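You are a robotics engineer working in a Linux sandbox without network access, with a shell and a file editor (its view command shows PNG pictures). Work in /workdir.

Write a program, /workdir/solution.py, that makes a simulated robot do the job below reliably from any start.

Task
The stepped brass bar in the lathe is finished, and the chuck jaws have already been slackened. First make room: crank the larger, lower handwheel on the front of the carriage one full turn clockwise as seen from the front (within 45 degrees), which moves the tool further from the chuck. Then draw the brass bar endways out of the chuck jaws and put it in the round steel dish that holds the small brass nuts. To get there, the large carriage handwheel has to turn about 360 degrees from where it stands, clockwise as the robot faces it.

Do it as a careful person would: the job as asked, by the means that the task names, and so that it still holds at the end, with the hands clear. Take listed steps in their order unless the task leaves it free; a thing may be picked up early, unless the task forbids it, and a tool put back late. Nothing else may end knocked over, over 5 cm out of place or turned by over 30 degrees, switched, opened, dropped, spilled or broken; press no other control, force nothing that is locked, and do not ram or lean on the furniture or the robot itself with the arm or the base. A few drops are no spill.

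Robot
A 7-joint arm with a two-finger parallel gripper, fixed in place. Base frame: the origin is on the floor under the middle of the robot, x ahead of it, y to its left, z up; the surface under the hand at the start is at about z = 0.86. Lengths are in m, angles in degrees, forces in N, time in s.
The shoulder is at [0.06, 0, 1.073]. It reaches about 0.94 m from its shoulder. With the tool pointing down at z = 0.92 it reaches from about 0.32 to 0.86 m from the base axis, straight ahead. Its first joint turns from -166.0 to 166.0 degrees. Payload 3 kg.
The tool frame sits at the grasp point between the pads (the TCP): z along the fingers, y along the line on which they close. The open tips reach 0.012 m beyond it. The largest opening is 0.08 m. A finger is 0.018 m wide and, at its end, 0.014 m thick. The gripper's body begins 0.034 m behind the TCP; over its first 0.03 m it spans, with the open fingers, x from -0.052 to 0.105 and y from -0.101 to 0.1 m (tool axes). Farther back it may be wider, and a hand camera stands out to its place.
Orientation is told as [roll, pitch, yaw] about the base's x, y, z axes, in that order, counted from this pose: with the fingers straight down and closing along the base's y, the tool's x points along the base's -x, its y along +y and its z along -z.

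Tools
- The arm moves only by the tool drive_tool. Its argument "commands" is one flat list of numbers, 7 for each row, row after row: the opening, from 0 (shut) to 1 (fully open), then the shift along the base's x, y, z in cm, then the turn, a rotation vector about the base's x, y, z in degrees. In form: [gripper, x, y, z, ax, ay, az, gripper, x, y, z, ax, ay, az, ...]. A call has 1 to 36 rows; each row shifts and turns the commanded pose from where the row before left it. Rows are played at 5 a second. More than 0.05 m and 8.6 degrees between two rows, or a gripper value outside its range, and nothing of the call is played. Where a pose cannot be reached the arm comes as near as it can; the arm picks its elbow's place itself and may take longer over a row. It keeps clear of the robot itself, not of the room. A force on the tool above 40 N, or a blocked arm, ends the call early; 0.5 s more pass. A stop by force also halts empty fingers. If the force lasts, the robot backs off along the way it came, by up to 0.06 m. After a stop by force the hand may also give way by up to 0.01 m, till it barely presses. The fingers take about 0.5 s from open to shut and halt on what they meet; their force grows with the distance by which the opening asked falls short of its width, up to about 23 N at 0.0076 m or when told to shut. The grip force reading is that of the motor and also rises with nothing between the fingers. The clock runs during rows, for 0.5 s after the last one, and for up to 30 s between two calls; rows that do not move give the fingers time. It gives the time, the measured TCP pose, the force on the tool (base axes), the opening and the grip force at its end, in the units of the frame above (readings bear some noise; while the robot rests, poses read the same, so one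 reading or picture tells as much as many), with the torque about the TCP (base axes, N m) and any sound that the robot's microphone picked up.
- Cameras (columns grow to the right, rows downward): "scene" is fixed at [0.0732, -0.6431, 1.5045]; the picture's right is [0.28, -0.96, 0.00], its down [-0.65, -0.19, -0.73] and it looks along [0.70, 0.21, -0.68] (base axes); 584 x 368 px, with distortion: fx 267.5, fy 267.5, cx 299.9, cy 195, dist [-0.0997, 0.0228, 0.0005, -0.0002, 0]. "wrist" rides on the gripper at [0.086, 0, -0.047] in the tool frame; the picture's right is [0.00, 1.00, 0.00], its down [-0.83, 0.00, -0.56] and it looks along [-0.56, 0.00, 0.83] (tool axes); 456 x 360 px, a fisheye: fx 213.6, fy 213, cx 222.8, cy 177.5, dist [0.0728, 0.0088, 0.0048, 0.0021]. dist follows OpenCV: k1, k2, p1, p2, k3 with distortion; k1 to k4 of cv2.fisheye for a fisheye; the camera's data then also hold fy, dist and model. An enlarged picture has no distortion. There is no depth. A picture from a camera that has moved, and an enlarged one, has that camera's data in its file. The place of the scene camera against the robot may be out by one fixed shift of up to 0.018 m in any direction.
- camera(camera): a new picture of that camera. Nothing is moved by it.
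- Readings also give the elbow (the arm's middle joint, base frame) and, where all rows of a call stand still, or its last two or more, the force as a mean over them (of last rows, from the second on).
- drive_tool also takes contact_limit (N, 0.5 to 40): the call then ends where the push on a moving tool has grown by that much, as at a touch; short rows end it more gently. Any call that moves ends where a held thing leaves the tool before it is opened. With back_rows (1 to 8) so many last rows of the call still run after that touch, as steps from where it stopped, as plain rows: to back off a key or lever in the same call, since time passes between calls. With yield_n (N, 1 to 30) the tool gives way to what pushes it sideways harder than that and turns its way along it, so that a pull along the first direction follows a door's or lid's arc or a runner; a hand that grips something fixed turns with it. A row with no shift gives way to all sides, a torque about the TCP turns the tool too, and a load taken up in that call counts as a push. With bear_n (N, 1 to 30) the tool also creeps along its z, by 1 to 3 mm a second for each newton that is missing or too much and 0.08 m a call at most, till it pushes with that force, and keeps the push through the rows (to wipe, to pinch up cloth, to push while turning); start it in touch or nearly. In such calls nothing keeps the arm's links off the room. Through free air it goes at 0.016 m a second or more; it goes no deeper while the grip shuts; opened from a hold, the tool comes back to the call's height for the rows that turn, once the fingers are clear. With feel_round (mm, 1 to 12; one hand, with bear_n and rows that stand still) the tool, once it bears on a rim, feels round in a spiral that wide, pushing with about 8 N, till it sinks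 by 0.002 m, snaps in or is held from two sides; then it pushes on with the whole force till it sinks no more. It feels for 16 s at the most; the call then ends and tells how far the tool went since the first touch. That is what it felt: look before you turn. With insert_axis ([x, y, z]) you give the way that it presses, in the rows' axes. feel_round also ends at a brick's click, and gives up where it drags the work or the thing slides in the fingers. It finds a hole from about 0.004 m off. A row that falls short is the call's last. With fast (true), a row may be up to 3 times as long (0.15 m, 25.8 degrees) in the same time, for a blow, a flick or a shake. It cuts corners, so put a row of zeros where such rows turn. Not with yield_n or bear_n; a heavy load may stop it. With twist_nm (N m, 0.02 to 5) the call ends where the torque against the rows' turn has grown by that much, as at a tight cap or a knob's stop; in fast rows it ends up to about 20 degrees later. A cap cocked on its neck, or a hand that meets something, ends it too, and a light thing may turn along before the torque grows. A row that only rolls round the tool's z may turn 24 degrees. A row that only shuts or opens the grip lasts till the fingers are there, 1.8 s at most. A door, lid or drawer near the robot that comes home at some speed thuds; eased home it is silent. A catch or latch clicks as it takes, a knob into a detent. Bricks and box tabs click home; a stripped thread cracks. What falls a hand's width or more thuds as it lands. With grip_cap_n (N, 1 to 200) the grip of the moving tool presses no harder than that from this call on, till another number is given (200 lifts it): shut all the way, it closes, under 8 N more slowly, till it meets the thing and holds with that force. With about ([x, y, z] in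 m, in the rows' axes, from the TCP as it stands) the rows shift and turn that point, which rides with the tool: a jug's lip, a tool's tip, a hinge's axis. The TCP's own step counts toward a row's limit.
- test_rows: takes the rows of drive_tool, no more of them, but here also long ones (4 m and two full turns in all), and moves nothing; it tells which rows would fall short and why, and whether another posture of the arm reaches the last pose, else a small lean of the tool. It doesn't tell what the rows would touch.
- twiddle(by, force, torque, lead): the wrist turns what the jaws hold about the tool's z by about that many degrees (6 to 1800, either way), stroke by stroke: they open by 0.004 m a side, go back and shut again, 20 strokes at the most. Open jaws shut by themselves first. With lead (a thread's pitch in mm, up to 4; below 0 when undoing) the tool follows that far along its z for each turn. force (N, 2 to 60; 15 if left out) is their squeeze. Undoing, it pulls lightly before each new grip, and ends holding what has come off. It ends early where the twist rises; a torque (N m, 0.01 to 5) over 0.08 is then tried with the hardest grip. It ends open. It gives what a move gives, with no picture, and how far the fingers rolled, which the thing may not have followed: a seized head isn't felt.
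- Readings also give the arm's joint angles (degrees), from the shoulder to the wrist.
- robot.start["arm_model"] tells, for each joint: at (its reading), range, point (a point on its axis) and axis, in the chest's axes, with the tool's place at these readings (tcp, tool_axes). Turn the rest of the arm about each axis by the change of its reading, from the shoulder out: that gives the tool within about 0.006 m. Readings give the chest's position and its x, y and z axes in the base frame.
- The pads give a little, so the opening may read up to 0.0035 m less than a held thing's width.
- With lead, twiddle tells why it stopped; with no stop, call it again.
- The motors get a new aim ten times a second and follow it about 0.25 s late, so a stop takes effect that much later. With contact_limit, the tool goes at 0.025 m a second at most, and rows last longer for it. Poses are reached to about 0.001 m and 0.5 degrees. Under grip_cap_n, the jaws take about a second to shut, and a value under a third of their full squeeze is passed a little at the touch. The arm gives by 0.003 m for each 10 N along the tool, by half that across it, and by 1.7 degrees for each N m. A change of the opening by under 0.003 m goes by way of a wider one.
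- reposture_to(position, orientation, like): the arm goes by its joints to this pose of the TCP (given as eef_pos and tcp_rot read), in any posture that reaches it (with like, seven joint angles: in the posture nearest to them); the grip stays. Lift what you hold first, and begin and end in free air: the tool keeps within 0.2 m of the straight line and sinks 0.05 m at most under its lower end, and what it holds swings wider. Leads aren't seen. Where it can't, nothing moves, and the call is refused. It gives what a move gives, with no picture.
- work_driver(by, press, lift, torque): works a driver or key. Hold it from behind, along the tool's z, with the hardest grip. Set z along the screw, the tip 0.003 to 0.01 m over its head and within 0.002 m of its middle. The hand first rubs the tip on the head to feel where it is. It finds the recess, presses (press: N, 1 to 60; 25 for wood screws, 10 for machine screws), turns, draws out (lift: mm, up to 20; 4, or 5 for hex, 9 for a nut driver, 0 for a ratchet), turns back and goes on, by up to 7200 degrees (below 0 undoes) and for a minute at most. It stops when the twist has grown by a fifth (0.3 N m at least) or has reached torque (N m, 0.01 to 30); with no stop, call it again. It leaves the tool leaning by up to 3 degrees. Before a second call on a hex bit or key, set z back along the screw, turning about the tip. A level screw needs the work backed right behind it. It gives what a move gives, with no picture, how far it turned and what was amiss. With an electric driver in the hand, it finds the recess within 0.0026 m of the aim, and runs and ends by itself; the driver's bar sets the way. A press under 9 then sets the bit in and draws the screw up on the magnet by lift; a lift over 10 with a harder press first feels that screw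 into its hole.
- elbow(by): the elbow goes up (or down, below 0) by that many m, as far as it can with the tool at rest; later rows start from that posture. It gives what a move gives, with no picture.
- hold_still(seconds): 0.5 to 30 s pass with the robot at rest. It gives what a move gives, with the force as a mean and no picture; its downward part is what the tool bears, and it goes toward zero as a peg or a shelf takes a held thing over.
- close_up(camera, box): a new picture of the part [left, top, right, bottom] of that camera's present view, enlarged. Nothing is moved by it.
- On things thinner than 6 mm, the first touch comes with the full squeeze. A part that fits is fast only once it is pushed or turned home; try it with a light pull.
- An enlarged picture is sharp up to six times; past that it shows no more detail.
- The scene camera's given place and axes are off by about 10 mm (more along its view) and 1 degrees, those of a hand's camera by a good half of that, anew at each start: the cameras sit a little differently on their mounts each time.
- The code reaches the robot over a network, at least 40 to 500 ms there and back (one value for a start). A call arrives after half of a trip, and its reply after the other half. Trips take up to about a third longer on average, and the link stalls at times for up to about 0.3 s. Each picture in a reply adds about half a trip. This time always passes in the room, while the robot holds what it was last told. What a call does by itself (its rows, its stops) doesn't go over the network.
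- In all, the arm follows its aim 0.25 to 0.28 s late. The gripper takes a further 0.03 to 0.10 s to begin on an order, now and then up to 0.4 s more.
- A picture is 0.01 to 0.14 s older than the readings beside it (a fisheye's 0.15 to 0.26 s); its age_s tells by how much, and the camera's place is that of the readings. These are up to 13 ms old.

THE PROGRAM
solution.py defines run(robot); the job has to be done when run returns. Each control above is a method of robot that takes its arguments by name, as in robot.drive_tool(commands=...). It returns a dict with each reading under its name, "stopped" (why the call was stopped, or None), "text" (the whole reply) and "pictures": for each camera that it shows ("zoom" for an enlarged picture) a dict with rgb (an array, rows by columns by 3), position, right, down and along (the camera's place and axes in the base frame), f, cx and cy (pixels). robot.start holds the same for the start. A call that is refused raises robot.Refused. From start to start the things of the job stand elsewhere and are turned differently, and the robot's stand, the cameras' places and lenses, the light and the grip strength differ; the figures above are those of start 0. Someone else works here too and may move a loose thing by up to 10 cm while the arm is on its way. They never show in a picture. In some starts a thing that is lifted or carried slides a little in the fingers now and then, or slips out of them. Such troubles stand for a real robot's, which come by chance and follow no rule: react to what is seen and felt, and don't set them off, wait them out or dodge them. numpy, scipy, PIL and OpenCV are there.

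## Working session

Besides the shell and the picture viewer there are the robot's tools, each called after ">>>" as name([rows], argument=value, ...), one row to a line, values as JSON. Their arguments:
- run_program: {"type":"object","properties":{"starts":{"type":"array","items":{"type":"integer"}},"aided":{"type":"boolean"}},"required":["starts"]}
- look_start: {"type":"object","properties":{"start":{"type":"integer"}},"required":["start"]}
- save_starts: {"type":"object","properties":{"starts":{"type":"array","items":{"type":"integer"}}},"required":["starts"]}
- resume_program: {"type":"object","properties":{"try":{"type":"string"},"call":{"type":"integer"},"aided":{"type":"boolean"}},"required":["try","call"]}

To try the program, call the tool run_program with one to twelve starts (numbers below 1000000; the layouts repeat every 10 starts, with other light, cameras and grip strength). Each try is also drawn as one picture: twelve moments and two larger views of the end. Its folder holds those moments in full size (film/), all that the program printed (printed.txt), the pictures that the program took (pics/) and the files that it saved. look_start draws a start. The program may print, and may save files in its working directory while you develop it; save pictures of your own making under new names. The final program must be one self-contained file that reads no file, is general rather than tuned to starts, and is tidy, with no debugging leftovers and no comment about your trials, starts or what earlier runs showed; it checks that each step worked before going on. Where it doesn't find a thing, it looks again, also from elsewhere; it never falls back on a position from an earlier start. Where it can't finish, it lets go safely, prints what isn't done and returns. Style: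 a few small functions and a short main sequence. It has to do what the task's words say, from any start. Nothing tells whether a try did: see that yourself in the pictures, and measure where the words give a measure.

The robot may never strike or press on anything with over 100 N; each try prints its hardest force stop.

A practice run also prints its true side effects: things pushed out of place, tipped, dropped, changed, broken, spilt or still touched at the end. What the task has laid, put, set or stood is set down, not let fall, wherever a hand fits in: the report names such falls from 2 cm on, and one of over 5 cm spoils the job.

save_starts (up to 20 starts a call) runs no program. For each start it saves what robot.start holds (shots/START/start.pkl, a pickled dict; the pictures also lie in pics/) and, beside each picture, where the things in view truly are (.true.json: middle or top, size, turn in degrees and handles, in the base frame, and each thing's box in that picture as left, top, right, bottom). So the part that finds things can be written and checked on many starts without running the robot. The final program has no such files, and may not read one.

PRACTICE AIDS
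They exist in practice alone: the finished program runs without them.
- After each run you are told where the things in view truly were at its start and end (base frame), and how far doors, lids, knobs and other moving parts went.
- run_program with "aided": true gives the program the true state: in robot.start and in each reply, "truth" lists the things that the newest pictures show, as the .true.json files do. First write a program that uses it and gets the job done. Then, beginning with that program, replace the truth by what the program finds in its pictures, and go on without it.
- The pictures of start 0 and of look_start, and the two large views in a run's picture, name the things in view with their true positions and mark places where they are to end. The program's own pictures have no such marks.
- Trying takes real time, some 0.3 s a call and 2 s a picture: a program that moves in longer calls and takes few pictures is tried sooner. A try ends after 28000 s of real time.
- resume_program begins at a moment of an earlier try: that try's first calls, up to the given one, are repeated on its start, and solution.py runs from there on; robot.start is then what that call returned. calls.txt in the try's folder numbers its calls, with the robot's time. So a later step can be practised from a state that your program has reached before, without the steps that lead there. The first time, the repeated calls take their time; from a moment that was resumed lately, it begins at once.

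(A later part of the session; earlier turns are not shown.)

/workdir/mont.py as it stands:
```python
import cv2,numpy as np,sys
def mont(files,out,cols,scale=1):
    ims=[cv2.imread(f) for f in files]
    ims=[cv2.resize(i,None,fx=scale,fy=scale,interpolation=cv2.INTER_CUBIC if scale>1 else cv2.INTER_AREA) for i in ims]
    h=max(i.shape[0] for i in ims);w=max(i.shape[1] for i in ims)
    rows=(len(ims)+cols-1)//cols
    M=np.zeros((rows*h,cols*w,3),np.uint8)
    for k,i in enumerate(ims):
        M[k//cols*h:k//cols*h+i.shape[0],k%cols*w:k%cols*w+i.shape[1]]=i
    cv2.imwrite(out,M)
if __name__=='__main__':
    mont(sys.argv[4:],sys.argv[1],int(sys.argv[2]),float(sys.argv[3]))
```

View /workdir/pics/m_scene.png

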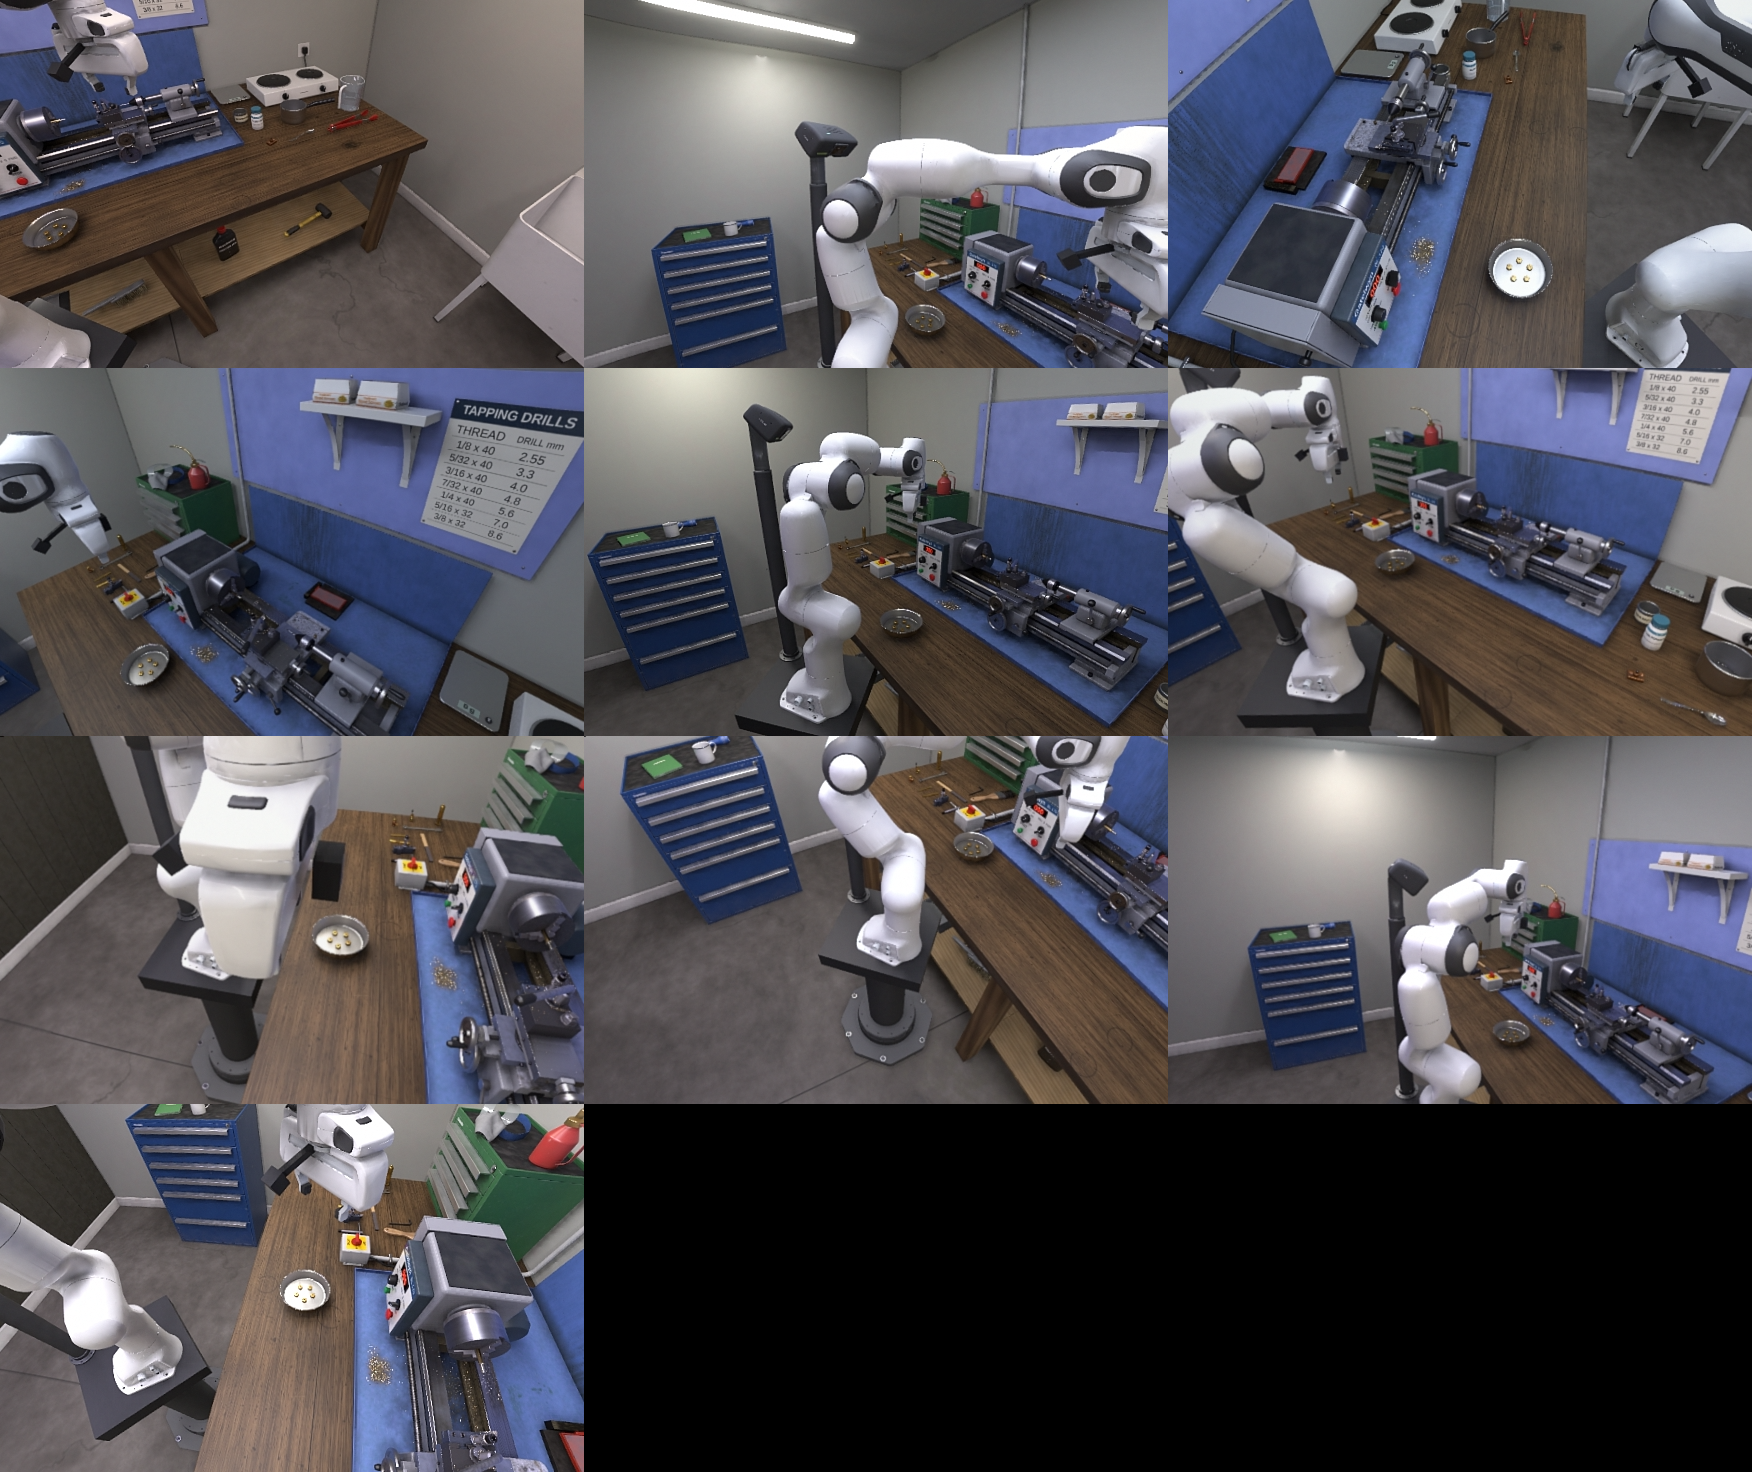

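View /workdir/pics/m_wrist.png

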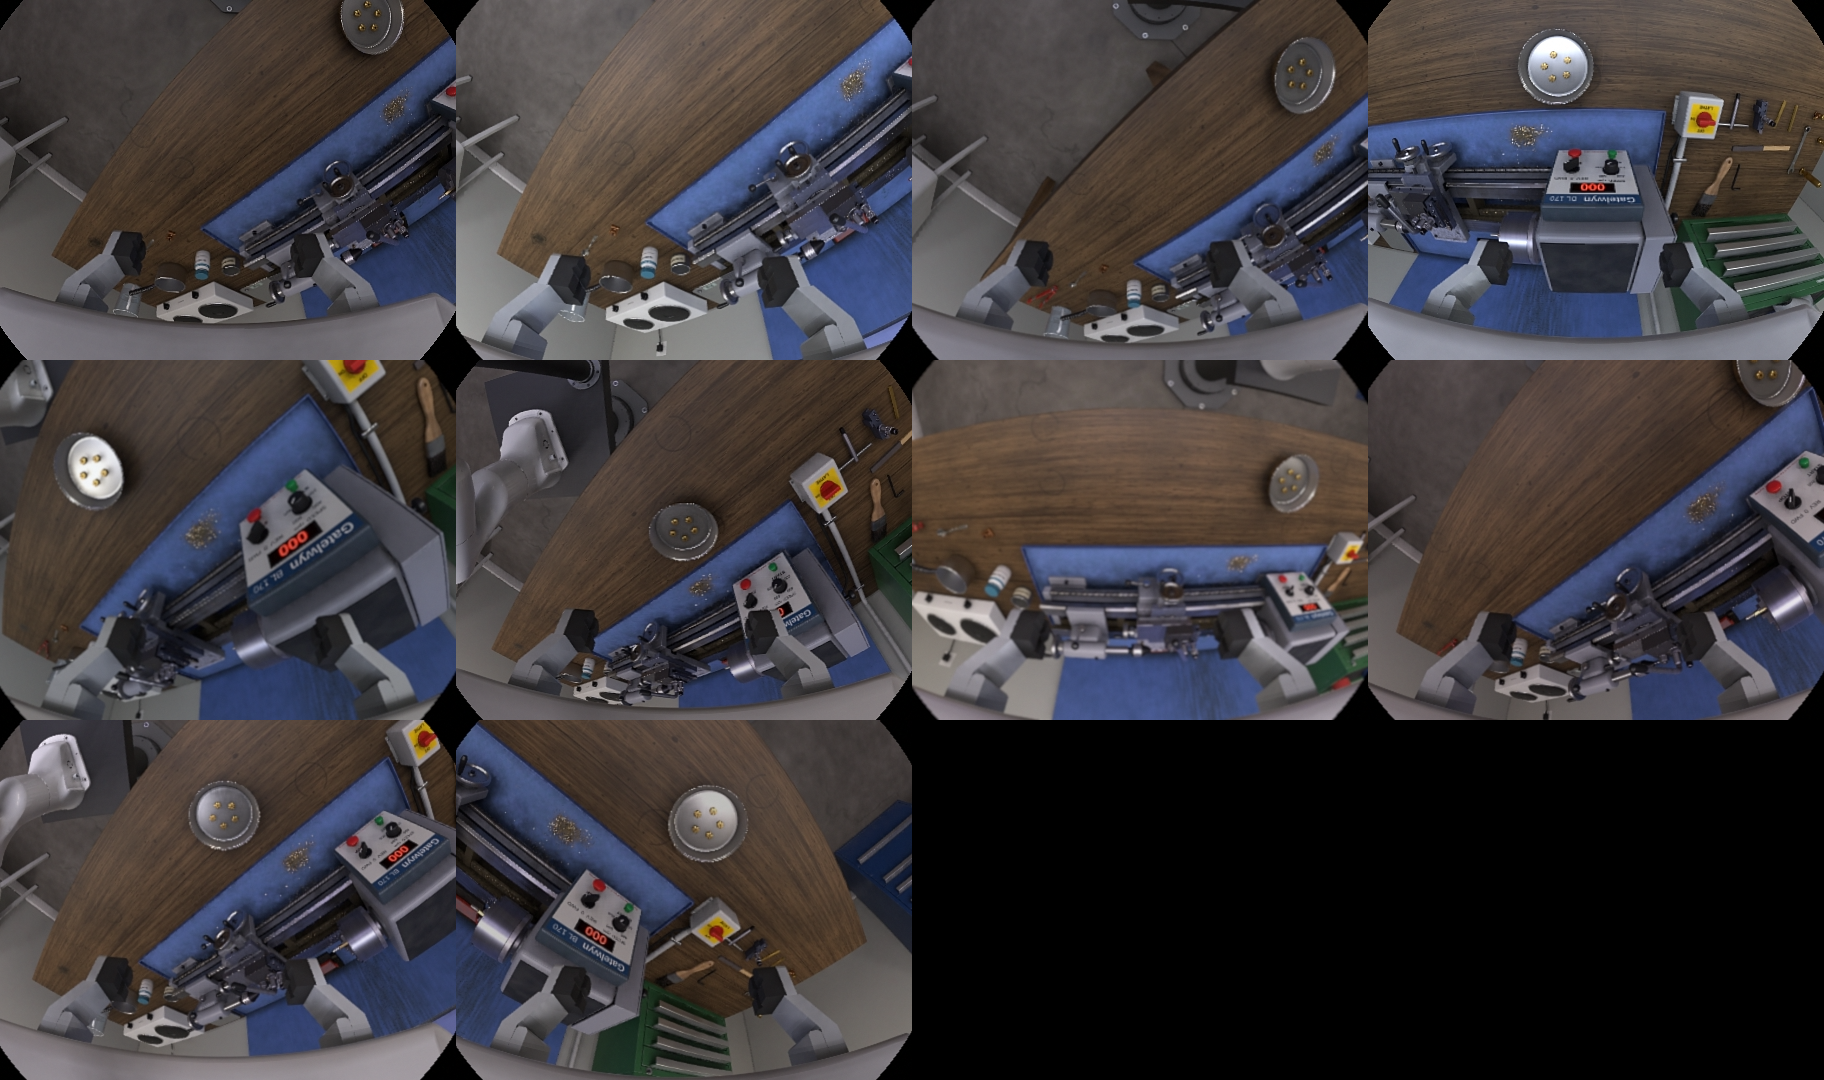

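```bash
cd /workdir; mkdir -p dev; cat > dev/lib.py <<'E'
import numpy as np, cv2, pickle
from scipy.spatial.transform import Rotation as Rot
DOWN=np.diag([-1.,1.,-1.])
def rot(axis,deg):
    a=np.asarray(axis,float); return Rot.from_rotvec(np.radians(deg)*a/np.linalg.norm(a)).as_matrix()
X,Y,Z=np.eye(3)
class Arm:
    def __init__(s,robot):
        s.robot=robot; s.grip=1.0; s.take(robot.start); s.n=0
    def take(s,r):
        s.last=r
        if 'eef_pos' in r:
            s.p=np.array(r['eef_pos'],float); s.R=Rot.from_euler('xyz',r['tcp_rot'],degrees=True).as_matrix()@DOWN
            s.q=r['joint angles']
        return r
    def rows(s,poses,step=0.04,turn=8.0):
        out=[];p,R=s.p,s.R
        for p1,R1 in poses:
            d=np.asarray(p1)-p; w=Rot.from_matrix(R1@R.T).as_rotvec(degrees=True)
            n=max(1,int(np.ceil(max(np.linalg.norm(d)/step,np.linalg.norm(w)/turn))))
            out+=[[s.grip,*(100*d/n),*(w/n)]]*n
            p,R=np.asarray(p1),R1
        return out
    def play(s,rows,**kw):
        for i in range(0,len(rows),36):
            r=s.take(s.robot.drive_tool(commands=[float(v) for row in rows[i:i+36] for v in row],**kw))
            if r['stopped']: print('STOP',r['stopped']); break
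        return r
    def move(s,p,R=None,step=0.04,**kw):
        R=s.R if R is None else R
        r=s.play(s.rows([(p,R)],step),**kw)
        return r
    def jump(s,p,R,like=None):
        kw={} if like is None else {'like':[float(v) for v in like]}
        return s.take(s.robot.reposture_to(position=[float(v) for v in p],orientation=[float(v) for v in Rot.from_matrix(R@DOWN).as_euler('xyz',degrees=True)],**kw))
    def fingers(s,g,**kw):
        s.grip=g; return s.play([[g,0,0,0,0,0,0]]*2,**kw)
def truth_frame(st):
    T={t['name']:t for t in st['truth']}
    w=T['large carriage handwheel']
    yaw=np.degrees(np.arctan2(w['axis'][1],w['axis'][0]))
    return np.array([*w['pivot'][:2],0]),rot(Z,yaw),T
E
cat > dev/e1.py <<'E'
def run(robot):
    a=Arm(robot); O,L,T=truth_frame(robot.start)
    def P(x,y,z): return O+L@np.array([x,y,z])
    def show(tag):
        print(tag,np.round(L.T@(a.p-O),4),a.last['tcp_rot'],a.q,a.last['stopped'])
    r=a.move(P(-0.05,0.1,1.25),L@DOWN); show('a'); print(r['text']); print(r.keys(), r['pictures'].keys())
    z=robot.close_up(camera='wrist',box=[120,100,330,260]); print(z['text']); print({k:v for k,v in z['pictures']['zoom'].items() if k!='rgb'}, z['pictures']['zoom']['rgb'].shape)
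    print(robot.test_rows(commands=[1,0,0,0,0,0,170])['text'])
    R=L@rot(Y,-35)@rot(Z,180)@DOWN
    r=a.jump(P(-0.15,0.0,1.1),R); show('b'); print(r['text'])
    R=L@rot(Y,-60)@rot(Z,180)@DOWN
    r=a.move(P(-0.15,0.0,0.95),R); show('c')
    z=robot.close_up(camera='wrist',box=[148,40,308,166])
    z=robot.close_up(camera='scene',box=[0,200,200,368])
E
cat dev/lib.py dev/e1.py > solution.py
```

```text
(no output)
```

>>> run_program(starts=[3], aided=true)

```text
start 3: the program ran to its end; ended at 10 s after 7 calls; force stops 0; side effects: none; picture: runs/002_start3/film.png
truly, at the start (base frame, m): large carriage handwheel middle [0.616, -0.289, 0.92], turned to 1890.0 degrees (shut 0.0, open 360.0); stepped brass bar middle [0.76, -0.077, 1.051], turned 0.0 degrees; steel parts dish middle [0.448, 0.032, 0.881], turned -24.0 degrees; black rubber mat middle [0.766, 0.101, 1.127], turned -90.0 degrees; speed dial middle [0.623, 0.142, 0.987], turned to 40.0 degrees (shut -120.0, open 120.0); direction switch middle [0.622, 0.065, 0.985], turned to 45.0 degrees (shut -45.0, open 45.0); lathe chuck middle [0.759, -0.038, 1.052], turned to -0.0 degrees (shut 0.0, open 360.0); red stop button middle [0.623, 0.068, 0.932], slid to -0.0 (shut 0.0, open 0.005); green start button middle [0.624, 0.148, 0.932], slid to -0.0 (shut 0.0, open 0.005); chuck jaw middle [0.738, -0.075, 1.045], slid to 0.0008 (shut -0.001, open 0.009); chuck jaw middle [0.765, -0.075, 1.075], slid to 0.0008 (shut -0.001, open 0.009); belt door middle [0.764, 0.241, 1.015], turned to 0.0 degrees (shut 0.0, open 88.0); spare union nut middle [0.435, 0.054, 0.878], turned 22.0 degrees; spare union nut middle [0.472, 0.021, 0.878], turned -24.0 degrees; spare union nut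 middle [0.423, 0.026, 0.878], turned 45.0 degrees; spare union nut middle [0.446, 0.006, 0.878], turned 68.0 degrees
truly, at the end (base frame, m): large carriage handwheel middle [0.616, -0.289, 0.92], turned to 1890.0 degrees (shut 0.0, open 360.0); stepped brass bar middle [0.76, -0.077, 1.051], turned 0.0 degrees; steel parts dish middle [0.448, 0.032, 0.881], turned -24.0 degrees; cross slide handwheel middle [0.582, -0.304, 0.998], turned to 0.0 degrees (shut 0.0, open 360.0); feed lever middle [0.619, -0.376, 0.93], turned to 0.0 degrees (shut 0.0, open 50.0); top slide middle [0.697, -0.298, 1.038], slid to -0.0 (shut -0.008, open 0.03); cross slide middle [0.71, -0.306, 1.004], slid to 0.0 (shut -0.02, open 0.012); tool post lever middle [0.673, -0.28, 1.101], turned to 0.0 degrees (shut 0.0, open 90.0); swarf-covered tool holder middle [0.71, -0.237, 1.073], turned -90.0 degrees; lathe carriage middle [0.739, -0.316, 0.967], slid to 0.105 (shut -0.024, open 0.13); small top slide handwheel middle [0.696, -0.409, 1.033], turned to 0.0 degrees (shut 0.0, open 360.0); spare union nut middle [0.446, 0.006, 0.878], turned 68.0 degrees; tailstock quill middle [0.76, -0.416, 1.052], slid to 0.0 (shut 0.0, open 0.036); spare union nut middle [0.472, 0.021, 0.878], turned -24.0 degrees; spare union nut middle [0.423, 0.026, 0.878], turned 45.0 degrees; tailstock clamp lever middle [0.708, -0.535, 1.043], turned to 0.0 degrees (shut 0.0, open 60.0)
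truly, parts that move: large carriage handwheel turns from 0 (shut) to 360 (open) degrees: 1890 at the start, 1890 to 1890 on the way, 1890 at the end; speed dial turns from -120 (shut) to 120 (open) degrees: 40 at the start, 40 to 40 on the way, 40 at the end; direction switch turns from -45 (shut) to 45 (open) degrees: 45 at the start, 45 to 45 on the way, 45 at the end; lathe chuck turns from 0 (shut) to 360 (open) degrees: -0 at the start, -0 to -0 on the way, -0 at the end; red stop button slides from 0 (shut) to 5 (open) mm: -0 at the start, -0 to -0 on the way, -0 at the end; green start button slides from 0 (shut) to 5 (open) mm: -0 at the start, -0 to -0 on the way, -0 at the end; chuck jaw slides from -1 (shut) to 9 (open) mm: 0.8 at the start, 0.8 to 0.8 on the way, 0.8 at the end; belt door turns from 0 (shut) to 88 (open) degrees: 0 at the start, 0 to 0 on the way, 0 at the end
a [-0.0493  0.0998  1.2495] [0.2, 0.0, 0.1] [-3.7, 0.5, -16.1, 91.6, 0.3, 88.0, -20.0] None
time: 2.3
eef_pos: [0.5867, -0.1892, 1.2495]
tcp_rot: [0.2, 0.0, 0.1]
force: [0.1, -0.2, 0.3]
ft_torque: [0.01, -0.01, -0.03]
gripper_width: 0.0797
grasp_force: 0.0
joint angles: [-3.7, 0.5, -16.1, 91.6, 0.3, 88.0, -20.0]
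elbow: [0.1416, -0.0305, 1.3867]
joints allow a turn about the tool's z of: [130.0, -180.0]
chest position: [-0.0002, -0.0001, 1.0729]
chest axes: [[1.0, 0.0, 0.0001], [0.0, 1.0, 0.0], [-0.0001, 0.0, 1.0]]
dict_keys(['stopped', 'text', 'time', 'eef_pos', 'tcp_rot', 'force', 'ft_torque', 'gripper_width', 'grasp_force', 'joint angles', 'elbow', "joints allow a turn about the tool's z of", 'chest position', 'chest axes', 'truth', 'pictures']) dict_keys([])
1.95 times; it has an f, cx and cy of its own
{'position': array([ 0.5017, -0.1877,  1.2955]), 'right': array([ 1.e-04,  1.e+00, -2.e-04]), 'down': array([0.8278, 0.    , 0.5611]), 'along': array([ 5.611e-01, -2.000e-04, -8.278e-01]), 'f': 416.4, 'cx': 222.3, 'cy': 221.9, 'age_s': 0.167} (456, 456, 3)
every row is in reach
b [-1.4970e-01 -3.0000e-04  1.0997e+00] [-0.1, 35.0, 180.0] [-127.0, -69.1, 64.6, 137.0, 92.6, 90.1, 91.3] None
time: 7.5
eef_pos: [0.4863, -0.2893, 1.0997]
tcp_rot: [-0.1, 35.0, 180.0]
force: [-0.2, 0.3, -0.3]
ft_torque: [-0.02, 0.0, -0.01]
gripper_width: 0.0797
grasp_force: 0.1
joint angles: [-127.0, -69.1, 64.6, 137.0, 92.6, 90.1, 91.3]
elbow: [0.2903, 0.1807, 1.2202]
chest position: [-0.0001, -0.0001, 1.0729]
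chest axes: [[1.0, -0.0001, 0.0], [0.0001, 1.0, 0.0], [0.0, 0.0, 1.0]]
c [-0.1503 -0.0012  0.9503] [0.2, 60.2, 179.9] [-130.5, -61.2, 89.1, 151.5, 134.1, 84.7, 64.4] None
```

```bash
cd /workdir; ls runs runs/002_start3 runs/002_start3/*/; cat runs/002_start3/calls.txt
```

```text
runs:
002_start3

runs/002_start3:
calls.txt
film
film.png
pics
printed.txt
solution.py

runs/002_start3/film/:
00_0s.png
01_0s.png
02_0s.png
03_8s.png
04_8s.png
05_8s.png
06_8s.png
07_8s.png
08_8s.png
09_10s.png
10_10s.png
11_10s.png

runs/002_start3/pics/:
000_scene.json
000_scene.png
000_wrist.json
000_wrist.png
002_zoom.json
002_zoom.png
007_zoom.json
007_zoom.png
008_zoom.json
008_zoom.png
1 2.3 s drive_tool
2 2.6 s close_up
3 3.0 s test_rows
4 7.5 s reposture_to
5 9.1 s drive_tool
6 9.4 s close_up
7 9.8 s close_up
```

View /workdir/runs/002_start3/film.png

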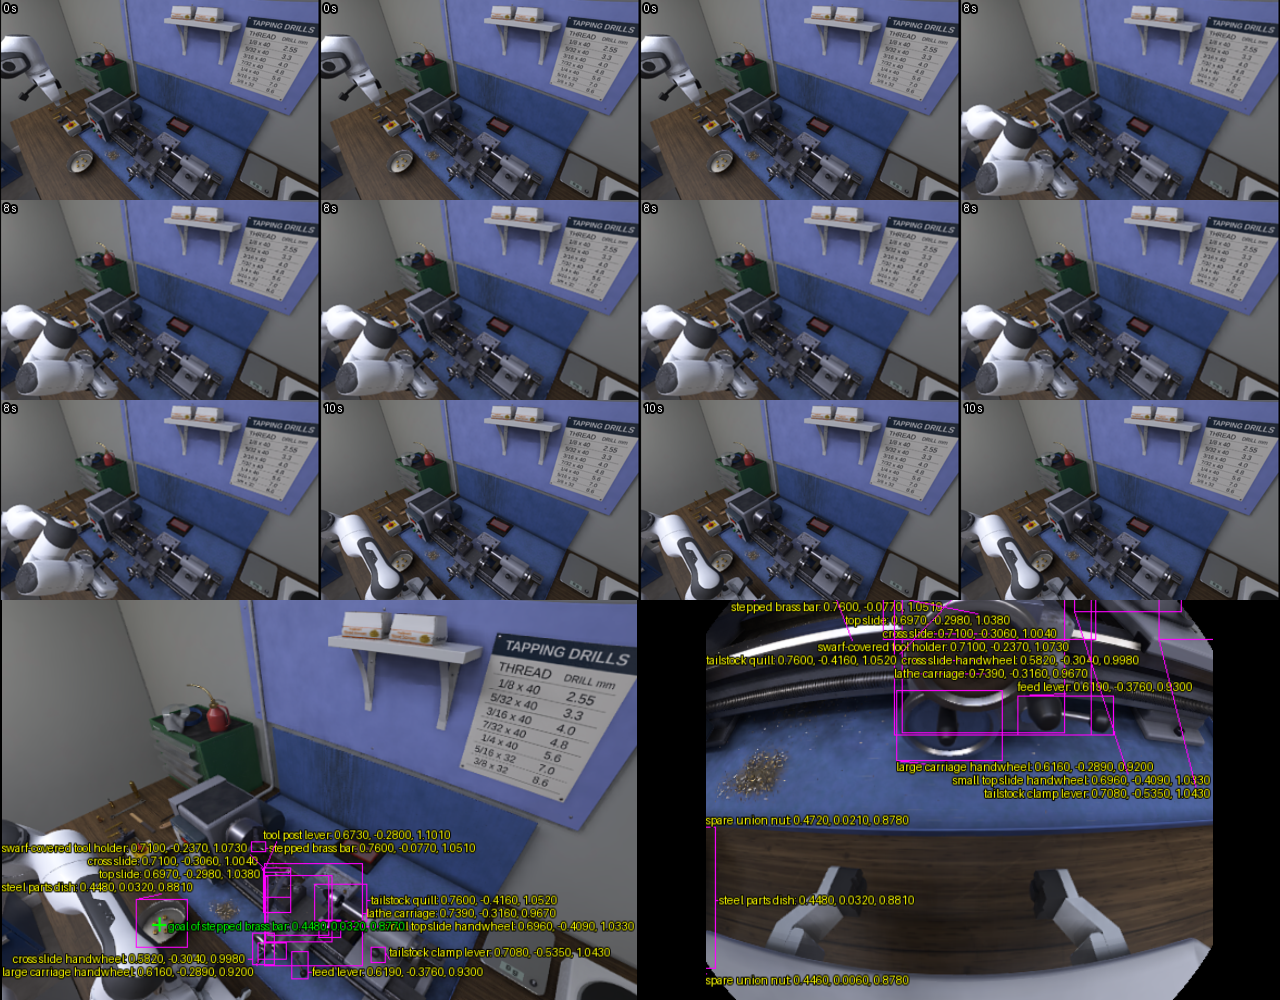

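```bash
cd /workdir; cat >> dev/lib.py <<'E'
def look_pose(cam,target,L):
    d=np.asarray(target,float)-np.asarray(cam,float)
    yaw=np.degrees(np.arctan2(d[1],d[0])); dip=np.degrees(np.arctan2(np.hypot(d[0],d[1]),-d[2]))
    R=rot(Z,yaw)@rot(Y,-(dip-34.1))@DOWN
    return np.asarray(cam)-R@np.array([0.086,0,-0.047]),R
def project(pic,P):
    P=np.atleast_2d(P)-pic['position']
    c=np.stack([P@pic['right'],P@pic['down'],P@pic['along']],-1)
    f=pic['f'];fy=pic.get('fy',f);m=pic.get('model')
    if m=='fisheye':
        r=np.hypot(c[:,0],c[:,1]);t=np.arctan2(r,c[:,2]);k=pic['dist']
        s=t*(1+k[0]*t**2+k[1]*t**4+k[2]*t**6+k[3]*t**8)/np.maximum(r,1e-9)
        x,y=c[:,0]*s,c[:,1]*s
    else:
        x,y=c[:,0]/c[:,2],c[:,1]/c[:,2]
        if m:
            k1,k2,p1,p2,k3=pic['dist'];r2=x*x+y*y;g=1+k1*r2+k2*r2**2+k3*r2**3
            x,y=x*g+2*p1*x*y+p2*(r2+2*x*x),y*g+p1*(r2+2*y*y)+2*p2*x*y
    return np.stack([pic['cx']+f*x,pic['cy']+fy*y],-1)
def zoom(robot,cam,P,half):
    pic=robot.camera(camera=cam)['pictures'][cam]
    u,v=project(pic,P)[0]; h,w=pic['rgb'].shape[:2]
    u=np.clip(u,half,w-half); v=np.clip(v,half,h-half)
    return robot.close_up(camera=cam,box=[int(u-half),int(v-half),int(u+half),int(v+half)])['pictures']['zoom']
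E
cat > dev/e2.py <<'E'
def run(robot):
    a=Arm(robot); O,L,T=truth_frame(robot.start)
    def P(x,y,z): return O+L@np.array([x,y,z])
    def show(tag):
        print(tag,np.round(L.T@(a.p-O),4),a.last['tcp_rot'],a.q,a.last['stopped'])
    def view(c,t,half):
        p,R=look_pose(P(*c),P(*t),L); a.move(p,R); a.move(p,R); show(str(c)); zoom(robot,'wrist',P(*t),half)
    view((-0.15,0.18,1.25),(0.124,0.18,1.05),55)
    zoom(robot,'scene',a.p+Z*0.05,50)
    view((0.08,0.16,1.27),(0.124,0.16,1.05),80)
    view((-0.15,0.18,1.15),(0.124,0.18,1.05),90)
    view((-0.2,0.14,1.1),(-0.03,0.0,0.95),60)
    view((-0.25,0.0,1.0),(-0.03,0.0,0.95),70)
    view((-0.15,0.2,1.02),(-0.03,0.0,0.95),70)
    zoom(robot,'scene',a.p+Z*0.03,40)
E
cat dev/lib.py dev/e2.py > solution.py
```

```text
(no output)
```

>>> run_program(starts=[0], aided=true)

```text
start 0: the program ran to its end; ended at 22 s after 28 calls; force stops 0; side effects: none; picture: runs/003_start0/film.png
truly, at the start (base frame, m): large carriage handwheel middle [0.675, 0.196, 0.92], turned to 1890.0 degrees (shut 0.0, open 360.0); stepped brass bar middle [0.627, 0.448, 1.051], turned 45.0 degrees; steel parts dish middle [0.32, 0.204, 0.881], turned -168.0 degrees; cross slide handwheel middle [0.661, 0.162, 0.998], turned to 0.0 degrees (shut 0.0, open 360.0); tool post lever middle [0.709, 0.243, 1.101], turned to 0.0 degrees (shut 0.0, open 90.0)
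truly, at the end (base frame, m): large carriage handwheel middle [0.675, 0.196, 0.92], turned to 1890.0 degrees (shut 0.0, open 360.0); stepped brass bar middle [0.627, 0.448, 1.051], turned 45.0 degrees; steel parts dish middle [0.32, 0.204, 0.881], turned -168.0 degrees; cross slide handwheel middle [0.661, 0.162, 0.998], turned to 0.0 degrees (shut 0.0, open 360.0); swarf-covered tool holder middle [0.705, 0.3, 1.073], turned -45.0 degrees; tool post lever middle [0.709, 0.243, 1.101], turned to 0.0 degrees (shut 0.0, open 90.0); top slide middle [0.739, 0.247, 1.038], slid to -0.0 (shut -0.008, open 0.03); cross slide middle [0.754, 0.251, 1.004], slid to 0.0 (shut -0.02, open 0.012); chuck jaw middle [0.61, 0.434, 1.045], slid to 0.0008 (shut -0.001, open 0.009); feed lever middle [0.739, 0.137, 0.93], turned to 0.0 degrees (shut 0.0, open 50.0); chuck jaw middle [0.629, 0.453, 1.075], slid to 0.0008 (shut -0.001, open 0.009); spare union nut middle [0.343, 0.193, 0.878], turned -122.0 degrees; spare union nut middle [0.337, 0.223, 0.878], turned -99.0 degrees; direction switch middle [0.429, 0.451, 0.985], turned to 45.0 degrees (shut -45.0, open 45.0); lathe carriage middle [0.781, 0.264, 0.967], slid to 0.105 (shut -0.024, open 0.13); chuck jaw middle [0.637, 0.461, 1.036], slid to 0.0008 (shut -0.001, open 0.009)
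truly, parts that move: large carriage handwheel turns from 0 (shut) to 360 (open) degrees: 1890 at the start, 1890 to 1890 on the way, 1890 at the end; cross slide handwheel turns from 0 (shut) to 360 (open) degrees: 0 at the start, 0 to 0 on the way, 0 at the end; tool post lever turns from 0 (shut) to 90 (open) degrees: 0 at the start, 0 to 0 on the way, 0 at the end; chuck jaw slides from -1 (shut) to 9 (open) mm: 0.8 at the start, 0.8 to 0.8 on the way, 0.8 at the end; lathe chuck turns from 0 (shut) to 360 (open) degrees: -0 at the start, -0 to -0 on the way, -0 at the end; top slide slides from -8 (shut) to 30 (open) mm: -0 at the start, -0 to -0 on the way, -0 at the end; direction switch turns from -45 (shut) to 45 (open) degrees: 45 at the start, 45 to 45 on the way, 45 at the end; cross slide slides from -20 (shut) to 12 (open) mm: 0 at the start, 0 to 0 on the way, 0 at the end
(-0.15, 0.18, 1.25) [-0.0535  0.1788  1.2348] [-0.2, -20.1, 45.4] [13.5, -13.9, 16.1, 115.2, 10.3, 59.0, -19.4] None
(0.08, 0.16, 1.27) [0.0766 0.1677 1.2062] [0.2, 9.1, 45.0] [30.3, 48.1, 15.6, 23.9, -13.4, 117.7, -8.6] None
(-0.15, 0.18, 1.15) [-0.0523  0.1801  1.1626] [0.3, -36.1, 45.1] [18.2, -17.1, 13.8, 135.5, 25.4, 27.8, -31.5] None
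(-0.2, 0.14, 1.1) [-0.1241  0.0781  1.0878] [0.3, -21.4, 5.9] [-3.2, -16.2, 23.7, 139.4, 2.2, 34.7, 13.4] None
(-0.25, 0.0, 1.0) [-1.552e-01  6.000e-04  1.024e+00] [0.0, -42.9, 44.8] [28.2, -8.0, -16.9, 142.9, 70.4, 21.4, -96.3] None
(-0.15, 0.2, 1.02) [-0.0996  0.1178  1.0393] [-0.4, -39.1, -13.5] [-46.5, -37.9, 78.7, 145.8, 24.9, 16.8, 29.9] None
```

```bash
cd /workdir; ls runs/003_start0/pics/*zoom.png; python mont.py pics/m1.png 4 1 runs/003_start0/pics/*zoom.png
```

```text
runs/003_start0/pics/004_zoom.png
runs/003_start0/pics/006_zoom.png
runs/003_start0/pics/010_zoom.png
runs/003_start0/pics/015_zoom.png
runs/003_start0/pics/019_zoom.png
runs/003_start0/pics/024_zoom.png
runs/003_start0/pics/028_zoom.png
runs/003_start0/pics/030_zoom.png
```

View /workdir/pics/m1.png

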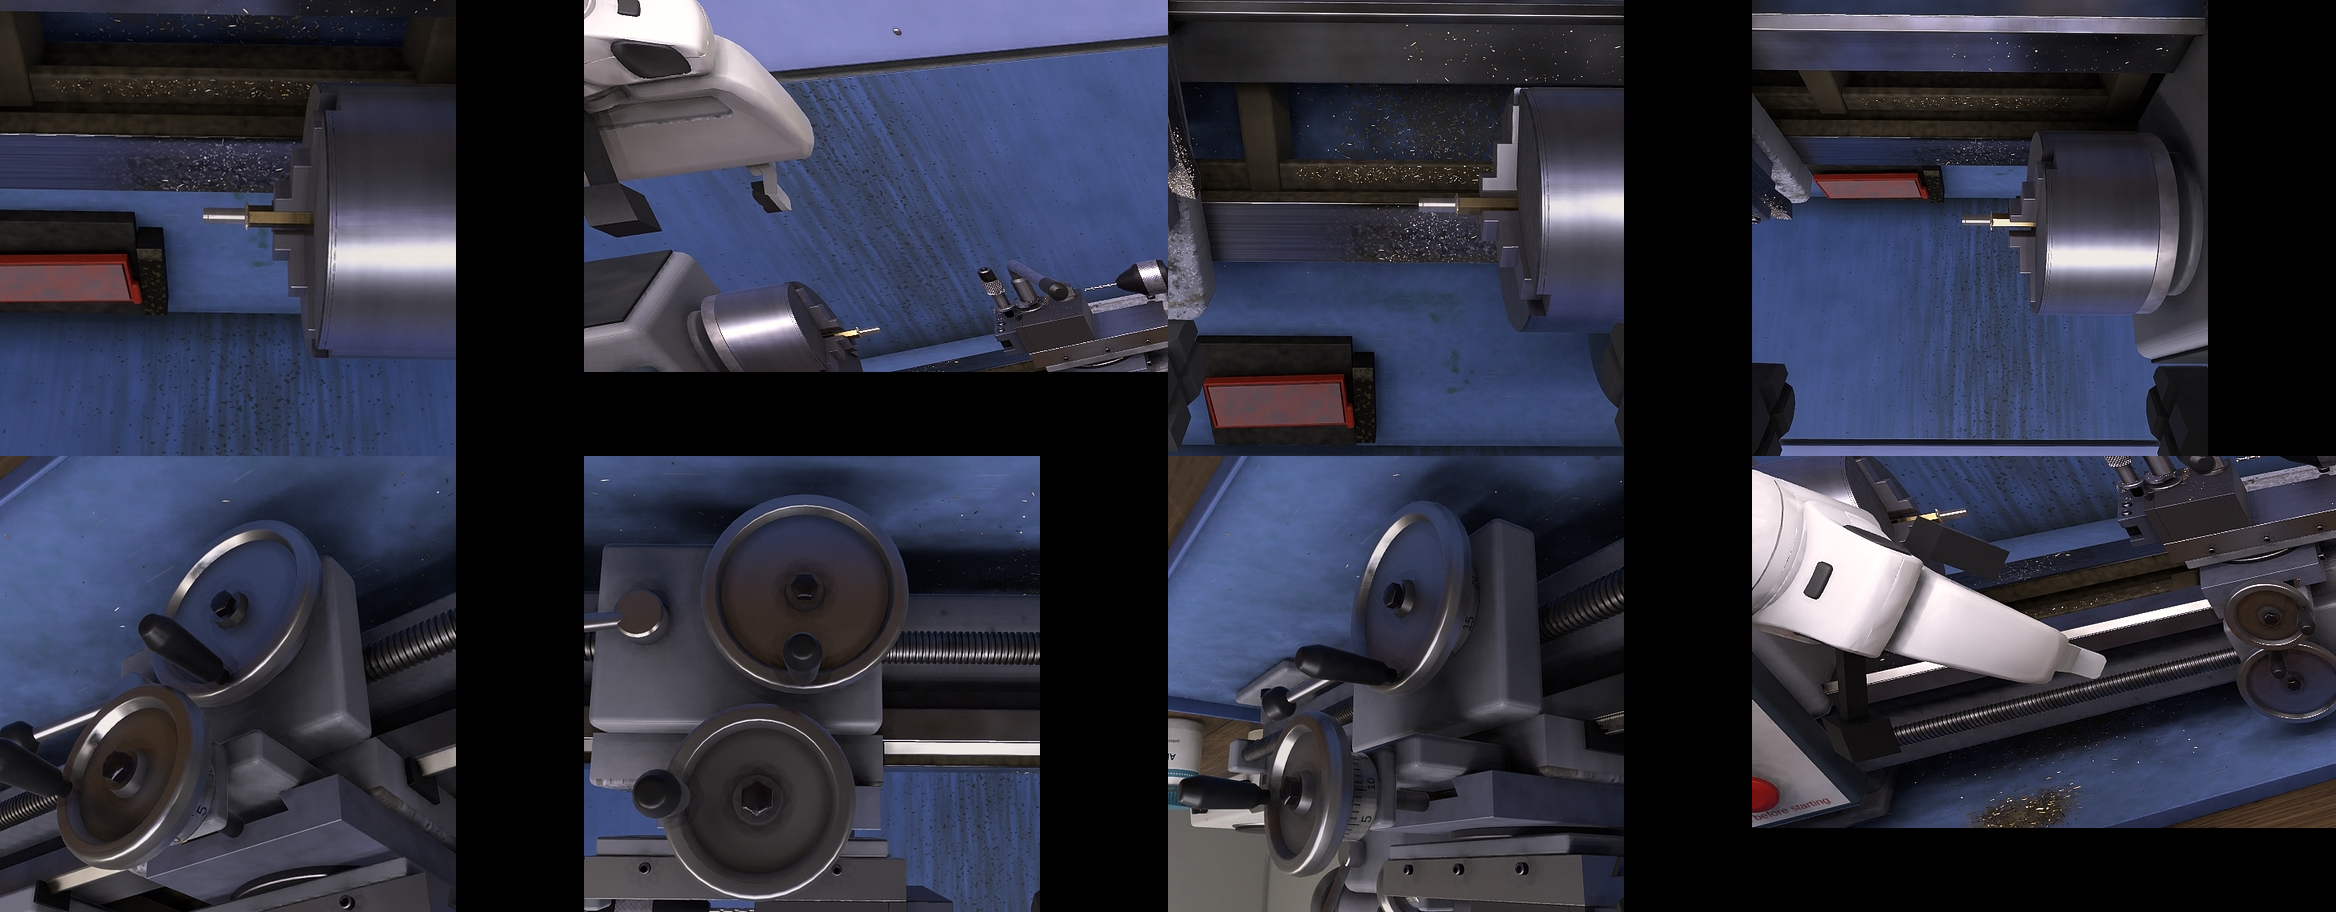

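```bash
cd /workdir; cat > dev/util.py <<'E'
import json,cv2,numpy as np,sys
sys.path.insert(0,'/workdir/dev')
from lib import *
def load(f):
    p=json.load(open(f[:-4]+'.json'))
    for k in('position','right','down','along','dist'):
        if k in p:p[k]=np.array(p[k],float)
    p['rgb']=cv2.imread(f)[:,:,::-1].copy()
    return p
def ray(p,u,v):
    d=p['along']+p['right']*(u-p['cx'])/p['f']+p['down']*(v-p['cy'])/p['f']; return d/np.linalg.norm(d)
def tri(obs):
    A=np.zeros((3,3));b=np.zeros(3)
    for p,u,v in obs:
        d=ray(p,u,v);M=np.eye(3)-np.outer(d,d);A+=M;b+=M@p['position']
    x=np.linalg.solve(A,b)
    return x,[round(float(np.linalg.norm(np.cross(x-p['position'],ray(p,u,v)))),4) for p,u,v in obs]
def hit(p,u,v,P,n):
    d=ray(p,u,v); return p['position']+d*((P-p['position'])@n)/(d@n)
E
cat > dev/m1.py <<'E'
from util import *
np.set_printoptions(precision=4,suppress=True)
O=np.array([0.689,0.21,0]);L=rot(Z,45)
P={k:load(f'runs/003_start0/pics/{k:03d}_zoom.png') for k in(4,10,15,19,24,28)}
def l(x):return L.T@(x-O)
def t(n,*o):
    x,e=tri([(P[k],u,v) for k,u,v in o]);print(n,l(x),e);return x
nut=t('nut',(19,223,149),(24,220,130),(28,225,141))
tip=t('handle tip',(19,150,168),(24,218,199),(28,131,202))
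t('small nut',(19,115,312),(24,174,341),(28,120,334))
t('small tip',(24,70,340),(28,13,335))
t('bar tip',(4,203,214),(10,251,205),(15,210,221))
t('bar collar',(4,247,215),(10,291,204),(15,241,221))
n=L@X
for name,k,pts,x in[('big rim',24,[(118,138),(325,138),(221,39),(221,237)],-0.018),('small rim',24,[(79,345),(270,345),(175,248),(175,442)],-0.05),('handle',24,[(199,199),(237,199)],-0.055)]:
    print(name,[l(hit(P[k],u,v,O+n*x,n)) for u,v in pts])
n=L@Y
for name,pts in[('bar',[(203,208),(203,220),(247,203),(247,227),(260,206),(260,225),(274,215),(289,215),(313,215),(314,85),(314,357),(274,190),(274,250)])]:
    p=P[4]
    for u,v in pts:print((u,v),l(hit(p,u,v,O+L@np.array([0.124,0,1.051]),p['along'])))
n=L@Y
for u,v in [(131,202),(145,190),(140,218),(200,230),(222,220),(185,150),(260,50),(300,90),(215,235)]:
    print((u,v),l(hit(P[28],u,v,O,n)))
E
PYTHONPATH=dev python dev/m1.py; python mont.py pics/m1.png 2 2 runs/003_start0/pics/0{28,04}_zoom.png
```

```text
Traceback (most recent call last):
  File "/workdir/dev/m1.py", line 1, in <module>
    from util import *
  File "/workdir/dev/util.py", line 1, in <module>
    import json,cv2,numpy as np,sys
ModuleNotFoundError: No module named 'cv2'
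```

View /workdir/pics/m1.png

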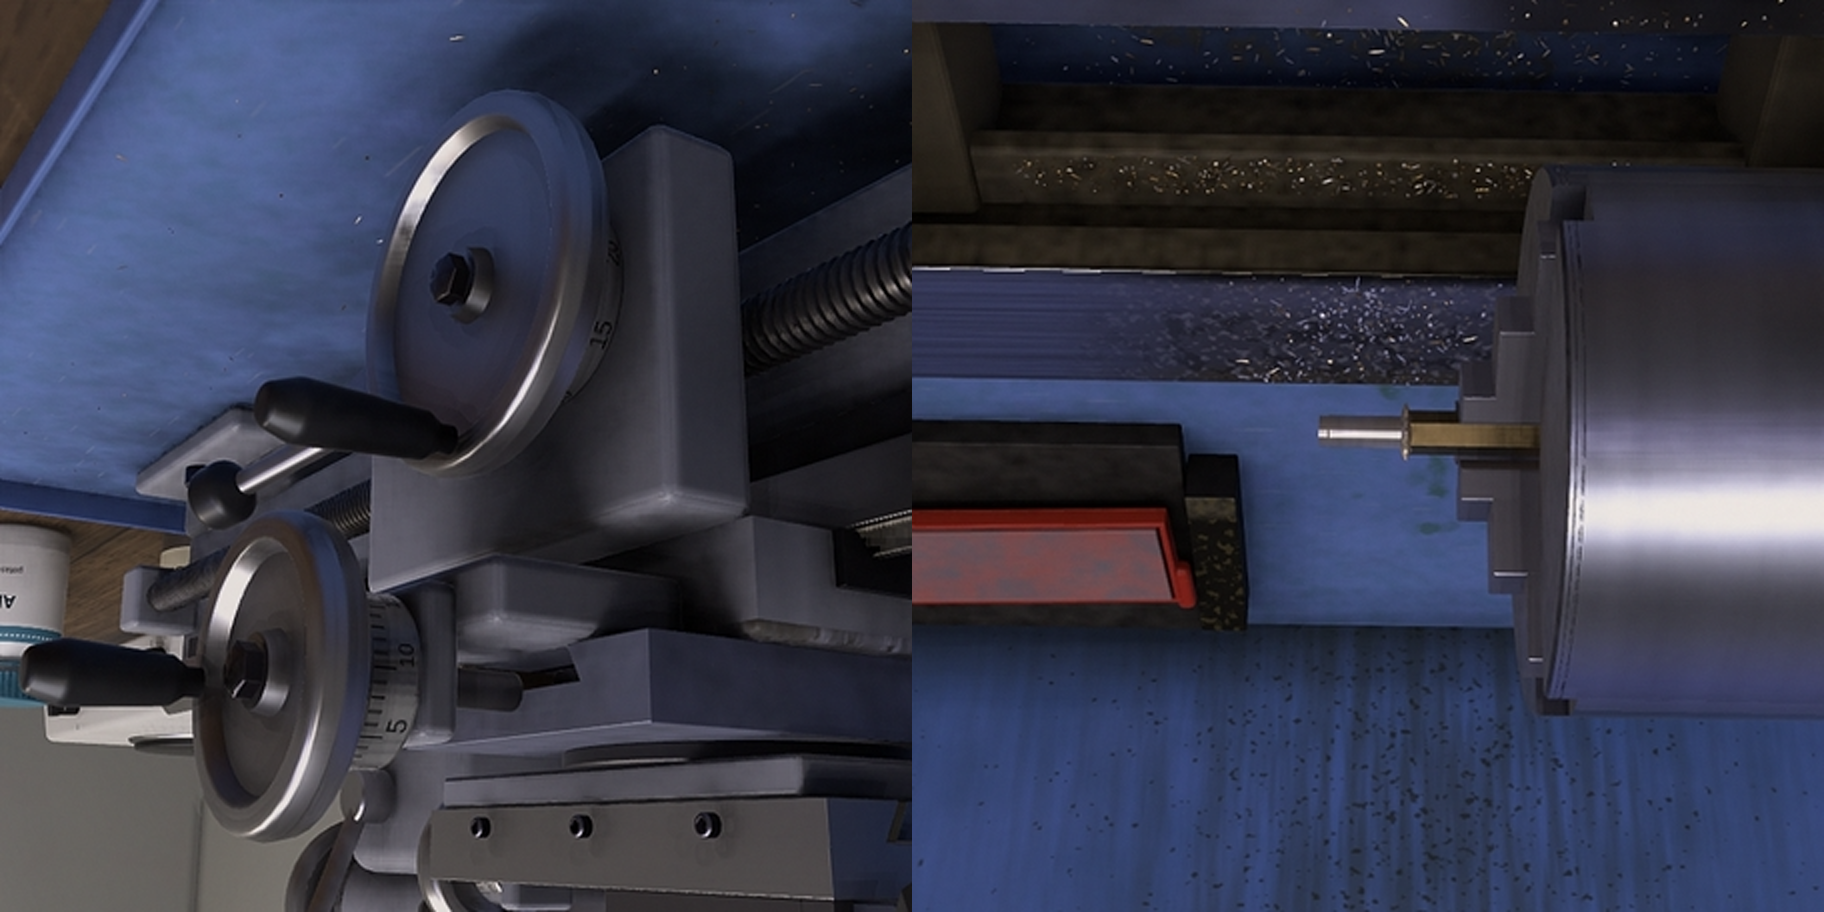

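```bash
cd /workdir; python dev/m1.py
```

```text
nut [-0.0302 -0.0028  0.9133] [0.0006, 0.0005, 0.0001]
handle tip [-0.0682 -0.0019  0.9472] [0.0015, 0.0025, 0.0012]
small nut [-0.0644 -0.0156  0.99  ] [0.0004, 0.0002, 0.0002]
small tip [-0.0959 -0.0372  0.9906] [0.0005, 0.0005]
bar tip [0.1182 0.1689 1.0468] [0.0006, 0.0003, 0.0004]
bar collar [0.1176 0.1868 1.0473] [0.0003, 0.0002, 0.0003]
big rim [array([-0.018 , -0.0419,  0.9121]), array([-0.018 ,  0.0362,  0.9122]), array([-0.018 , -0.0031,  0.8712]), array([-0.018 , -0.0029,  0.9503])]
small rim [array([-0.05  , -0.0455,  0.9903]), array([-0.05  ,  0.0124,  0.9903]), array([-0.05  , -0.0169,  0.9604]), array([-0.05  , -0.0159,  1.0183])]
handle [array([-0.055 , -0.0093,  0.9459]), array([-0.055 ,  0.0025,  0.9459])]
(203, 208) [0.118  0.1692 1.0432]
(203, 220) [0.1208 0.1692 1.0471]
(247, 203) [0.1167 0.1867 1.0416]
(247, 227) [0.1223 0.1867 1.0493]
(260, 206) [0.1174 0.1919 1.0425]
(260, 225) [0.1218 0.1919 1.0486]
(274, 215) [0.1195 0.1975 1.0454]
(289, 215) [0.1194 0.2034 1.0454]
(313, 215) [0.1194 0.213  1.0453]
(314, 85) [0.0891 0.2131 1.0033]
(314, 357) [0.1524 0.2137 1.0912]
(274, 190) [0.1136 0.1974 1.0373]
(274, 250) [0.1276 0.1975 1.0567]
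(131, 202) [-0.0694  0.      0.9467]
(145, 190) [-0.0644  0.      0.9414]
(140, 218) [-0.0658  0.      0.9519]
(200, 230) [-0.0422  0.      0.9524]
(222, 220) [-0.033   0.      0.9471]
(185, 150) [-0.0491 -0.      0.9227]
(260, 50) [-0.0151  0.      0.8694]
(300, 90) [ 0.0054 -0.      0.8822]
(215, 235) [-0.0359  0.      0.9533]
```

```bash
cd /workdir; cat > dev/e3.py <<'E'
def run(robot):
    a=Arm(robot); c=robot.start['pictures']['scene']['position']
    p=np.array([0.4,-0.22,1.25]); d=p+Z*0.04-c; d/=np.linalg.norm(d)
    az=np.degrees(np.arctan2(d[1],d[0])); el=np.degrees(np.arcsin(d[2]))
    R=rot(Z,az-90)@rot(X,el)@DOWN
    out=[]
    def shot(h=55):
        z=zoom(robot,'scene',a.p-a.R[:,2]*0.04,h); out.append((a.p,a.R,z)); print(a.last['eef_pos'],a.last['tcp_rot'],a.last['gripper_width'])
    a.move(p,R); a.move(p,R); shot()
    a.fingers(0.15); a.fingers(0.15); shot(30)
    out.append((a.p,a.R,robot.camera(camera='wrist')['pictures']['wrist']))
    R=R@rot(Z,-90); a.move(p,R); a.move(p,R); shot(); shot(30)
    a.fingers(1); a.fingers(1); shot()
    a.fingers(0); a.fingers(0)
    out.append((a.p,a.R,robot.close_up(camera='wrist',box=[163,200,283,320])['pictures']['zoom']))
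    pickle.dump(out,open('hand.pkl','wb'))
E
cat dev/lib.py dev/e3.py > solution.py
```

```text
(no output)
```

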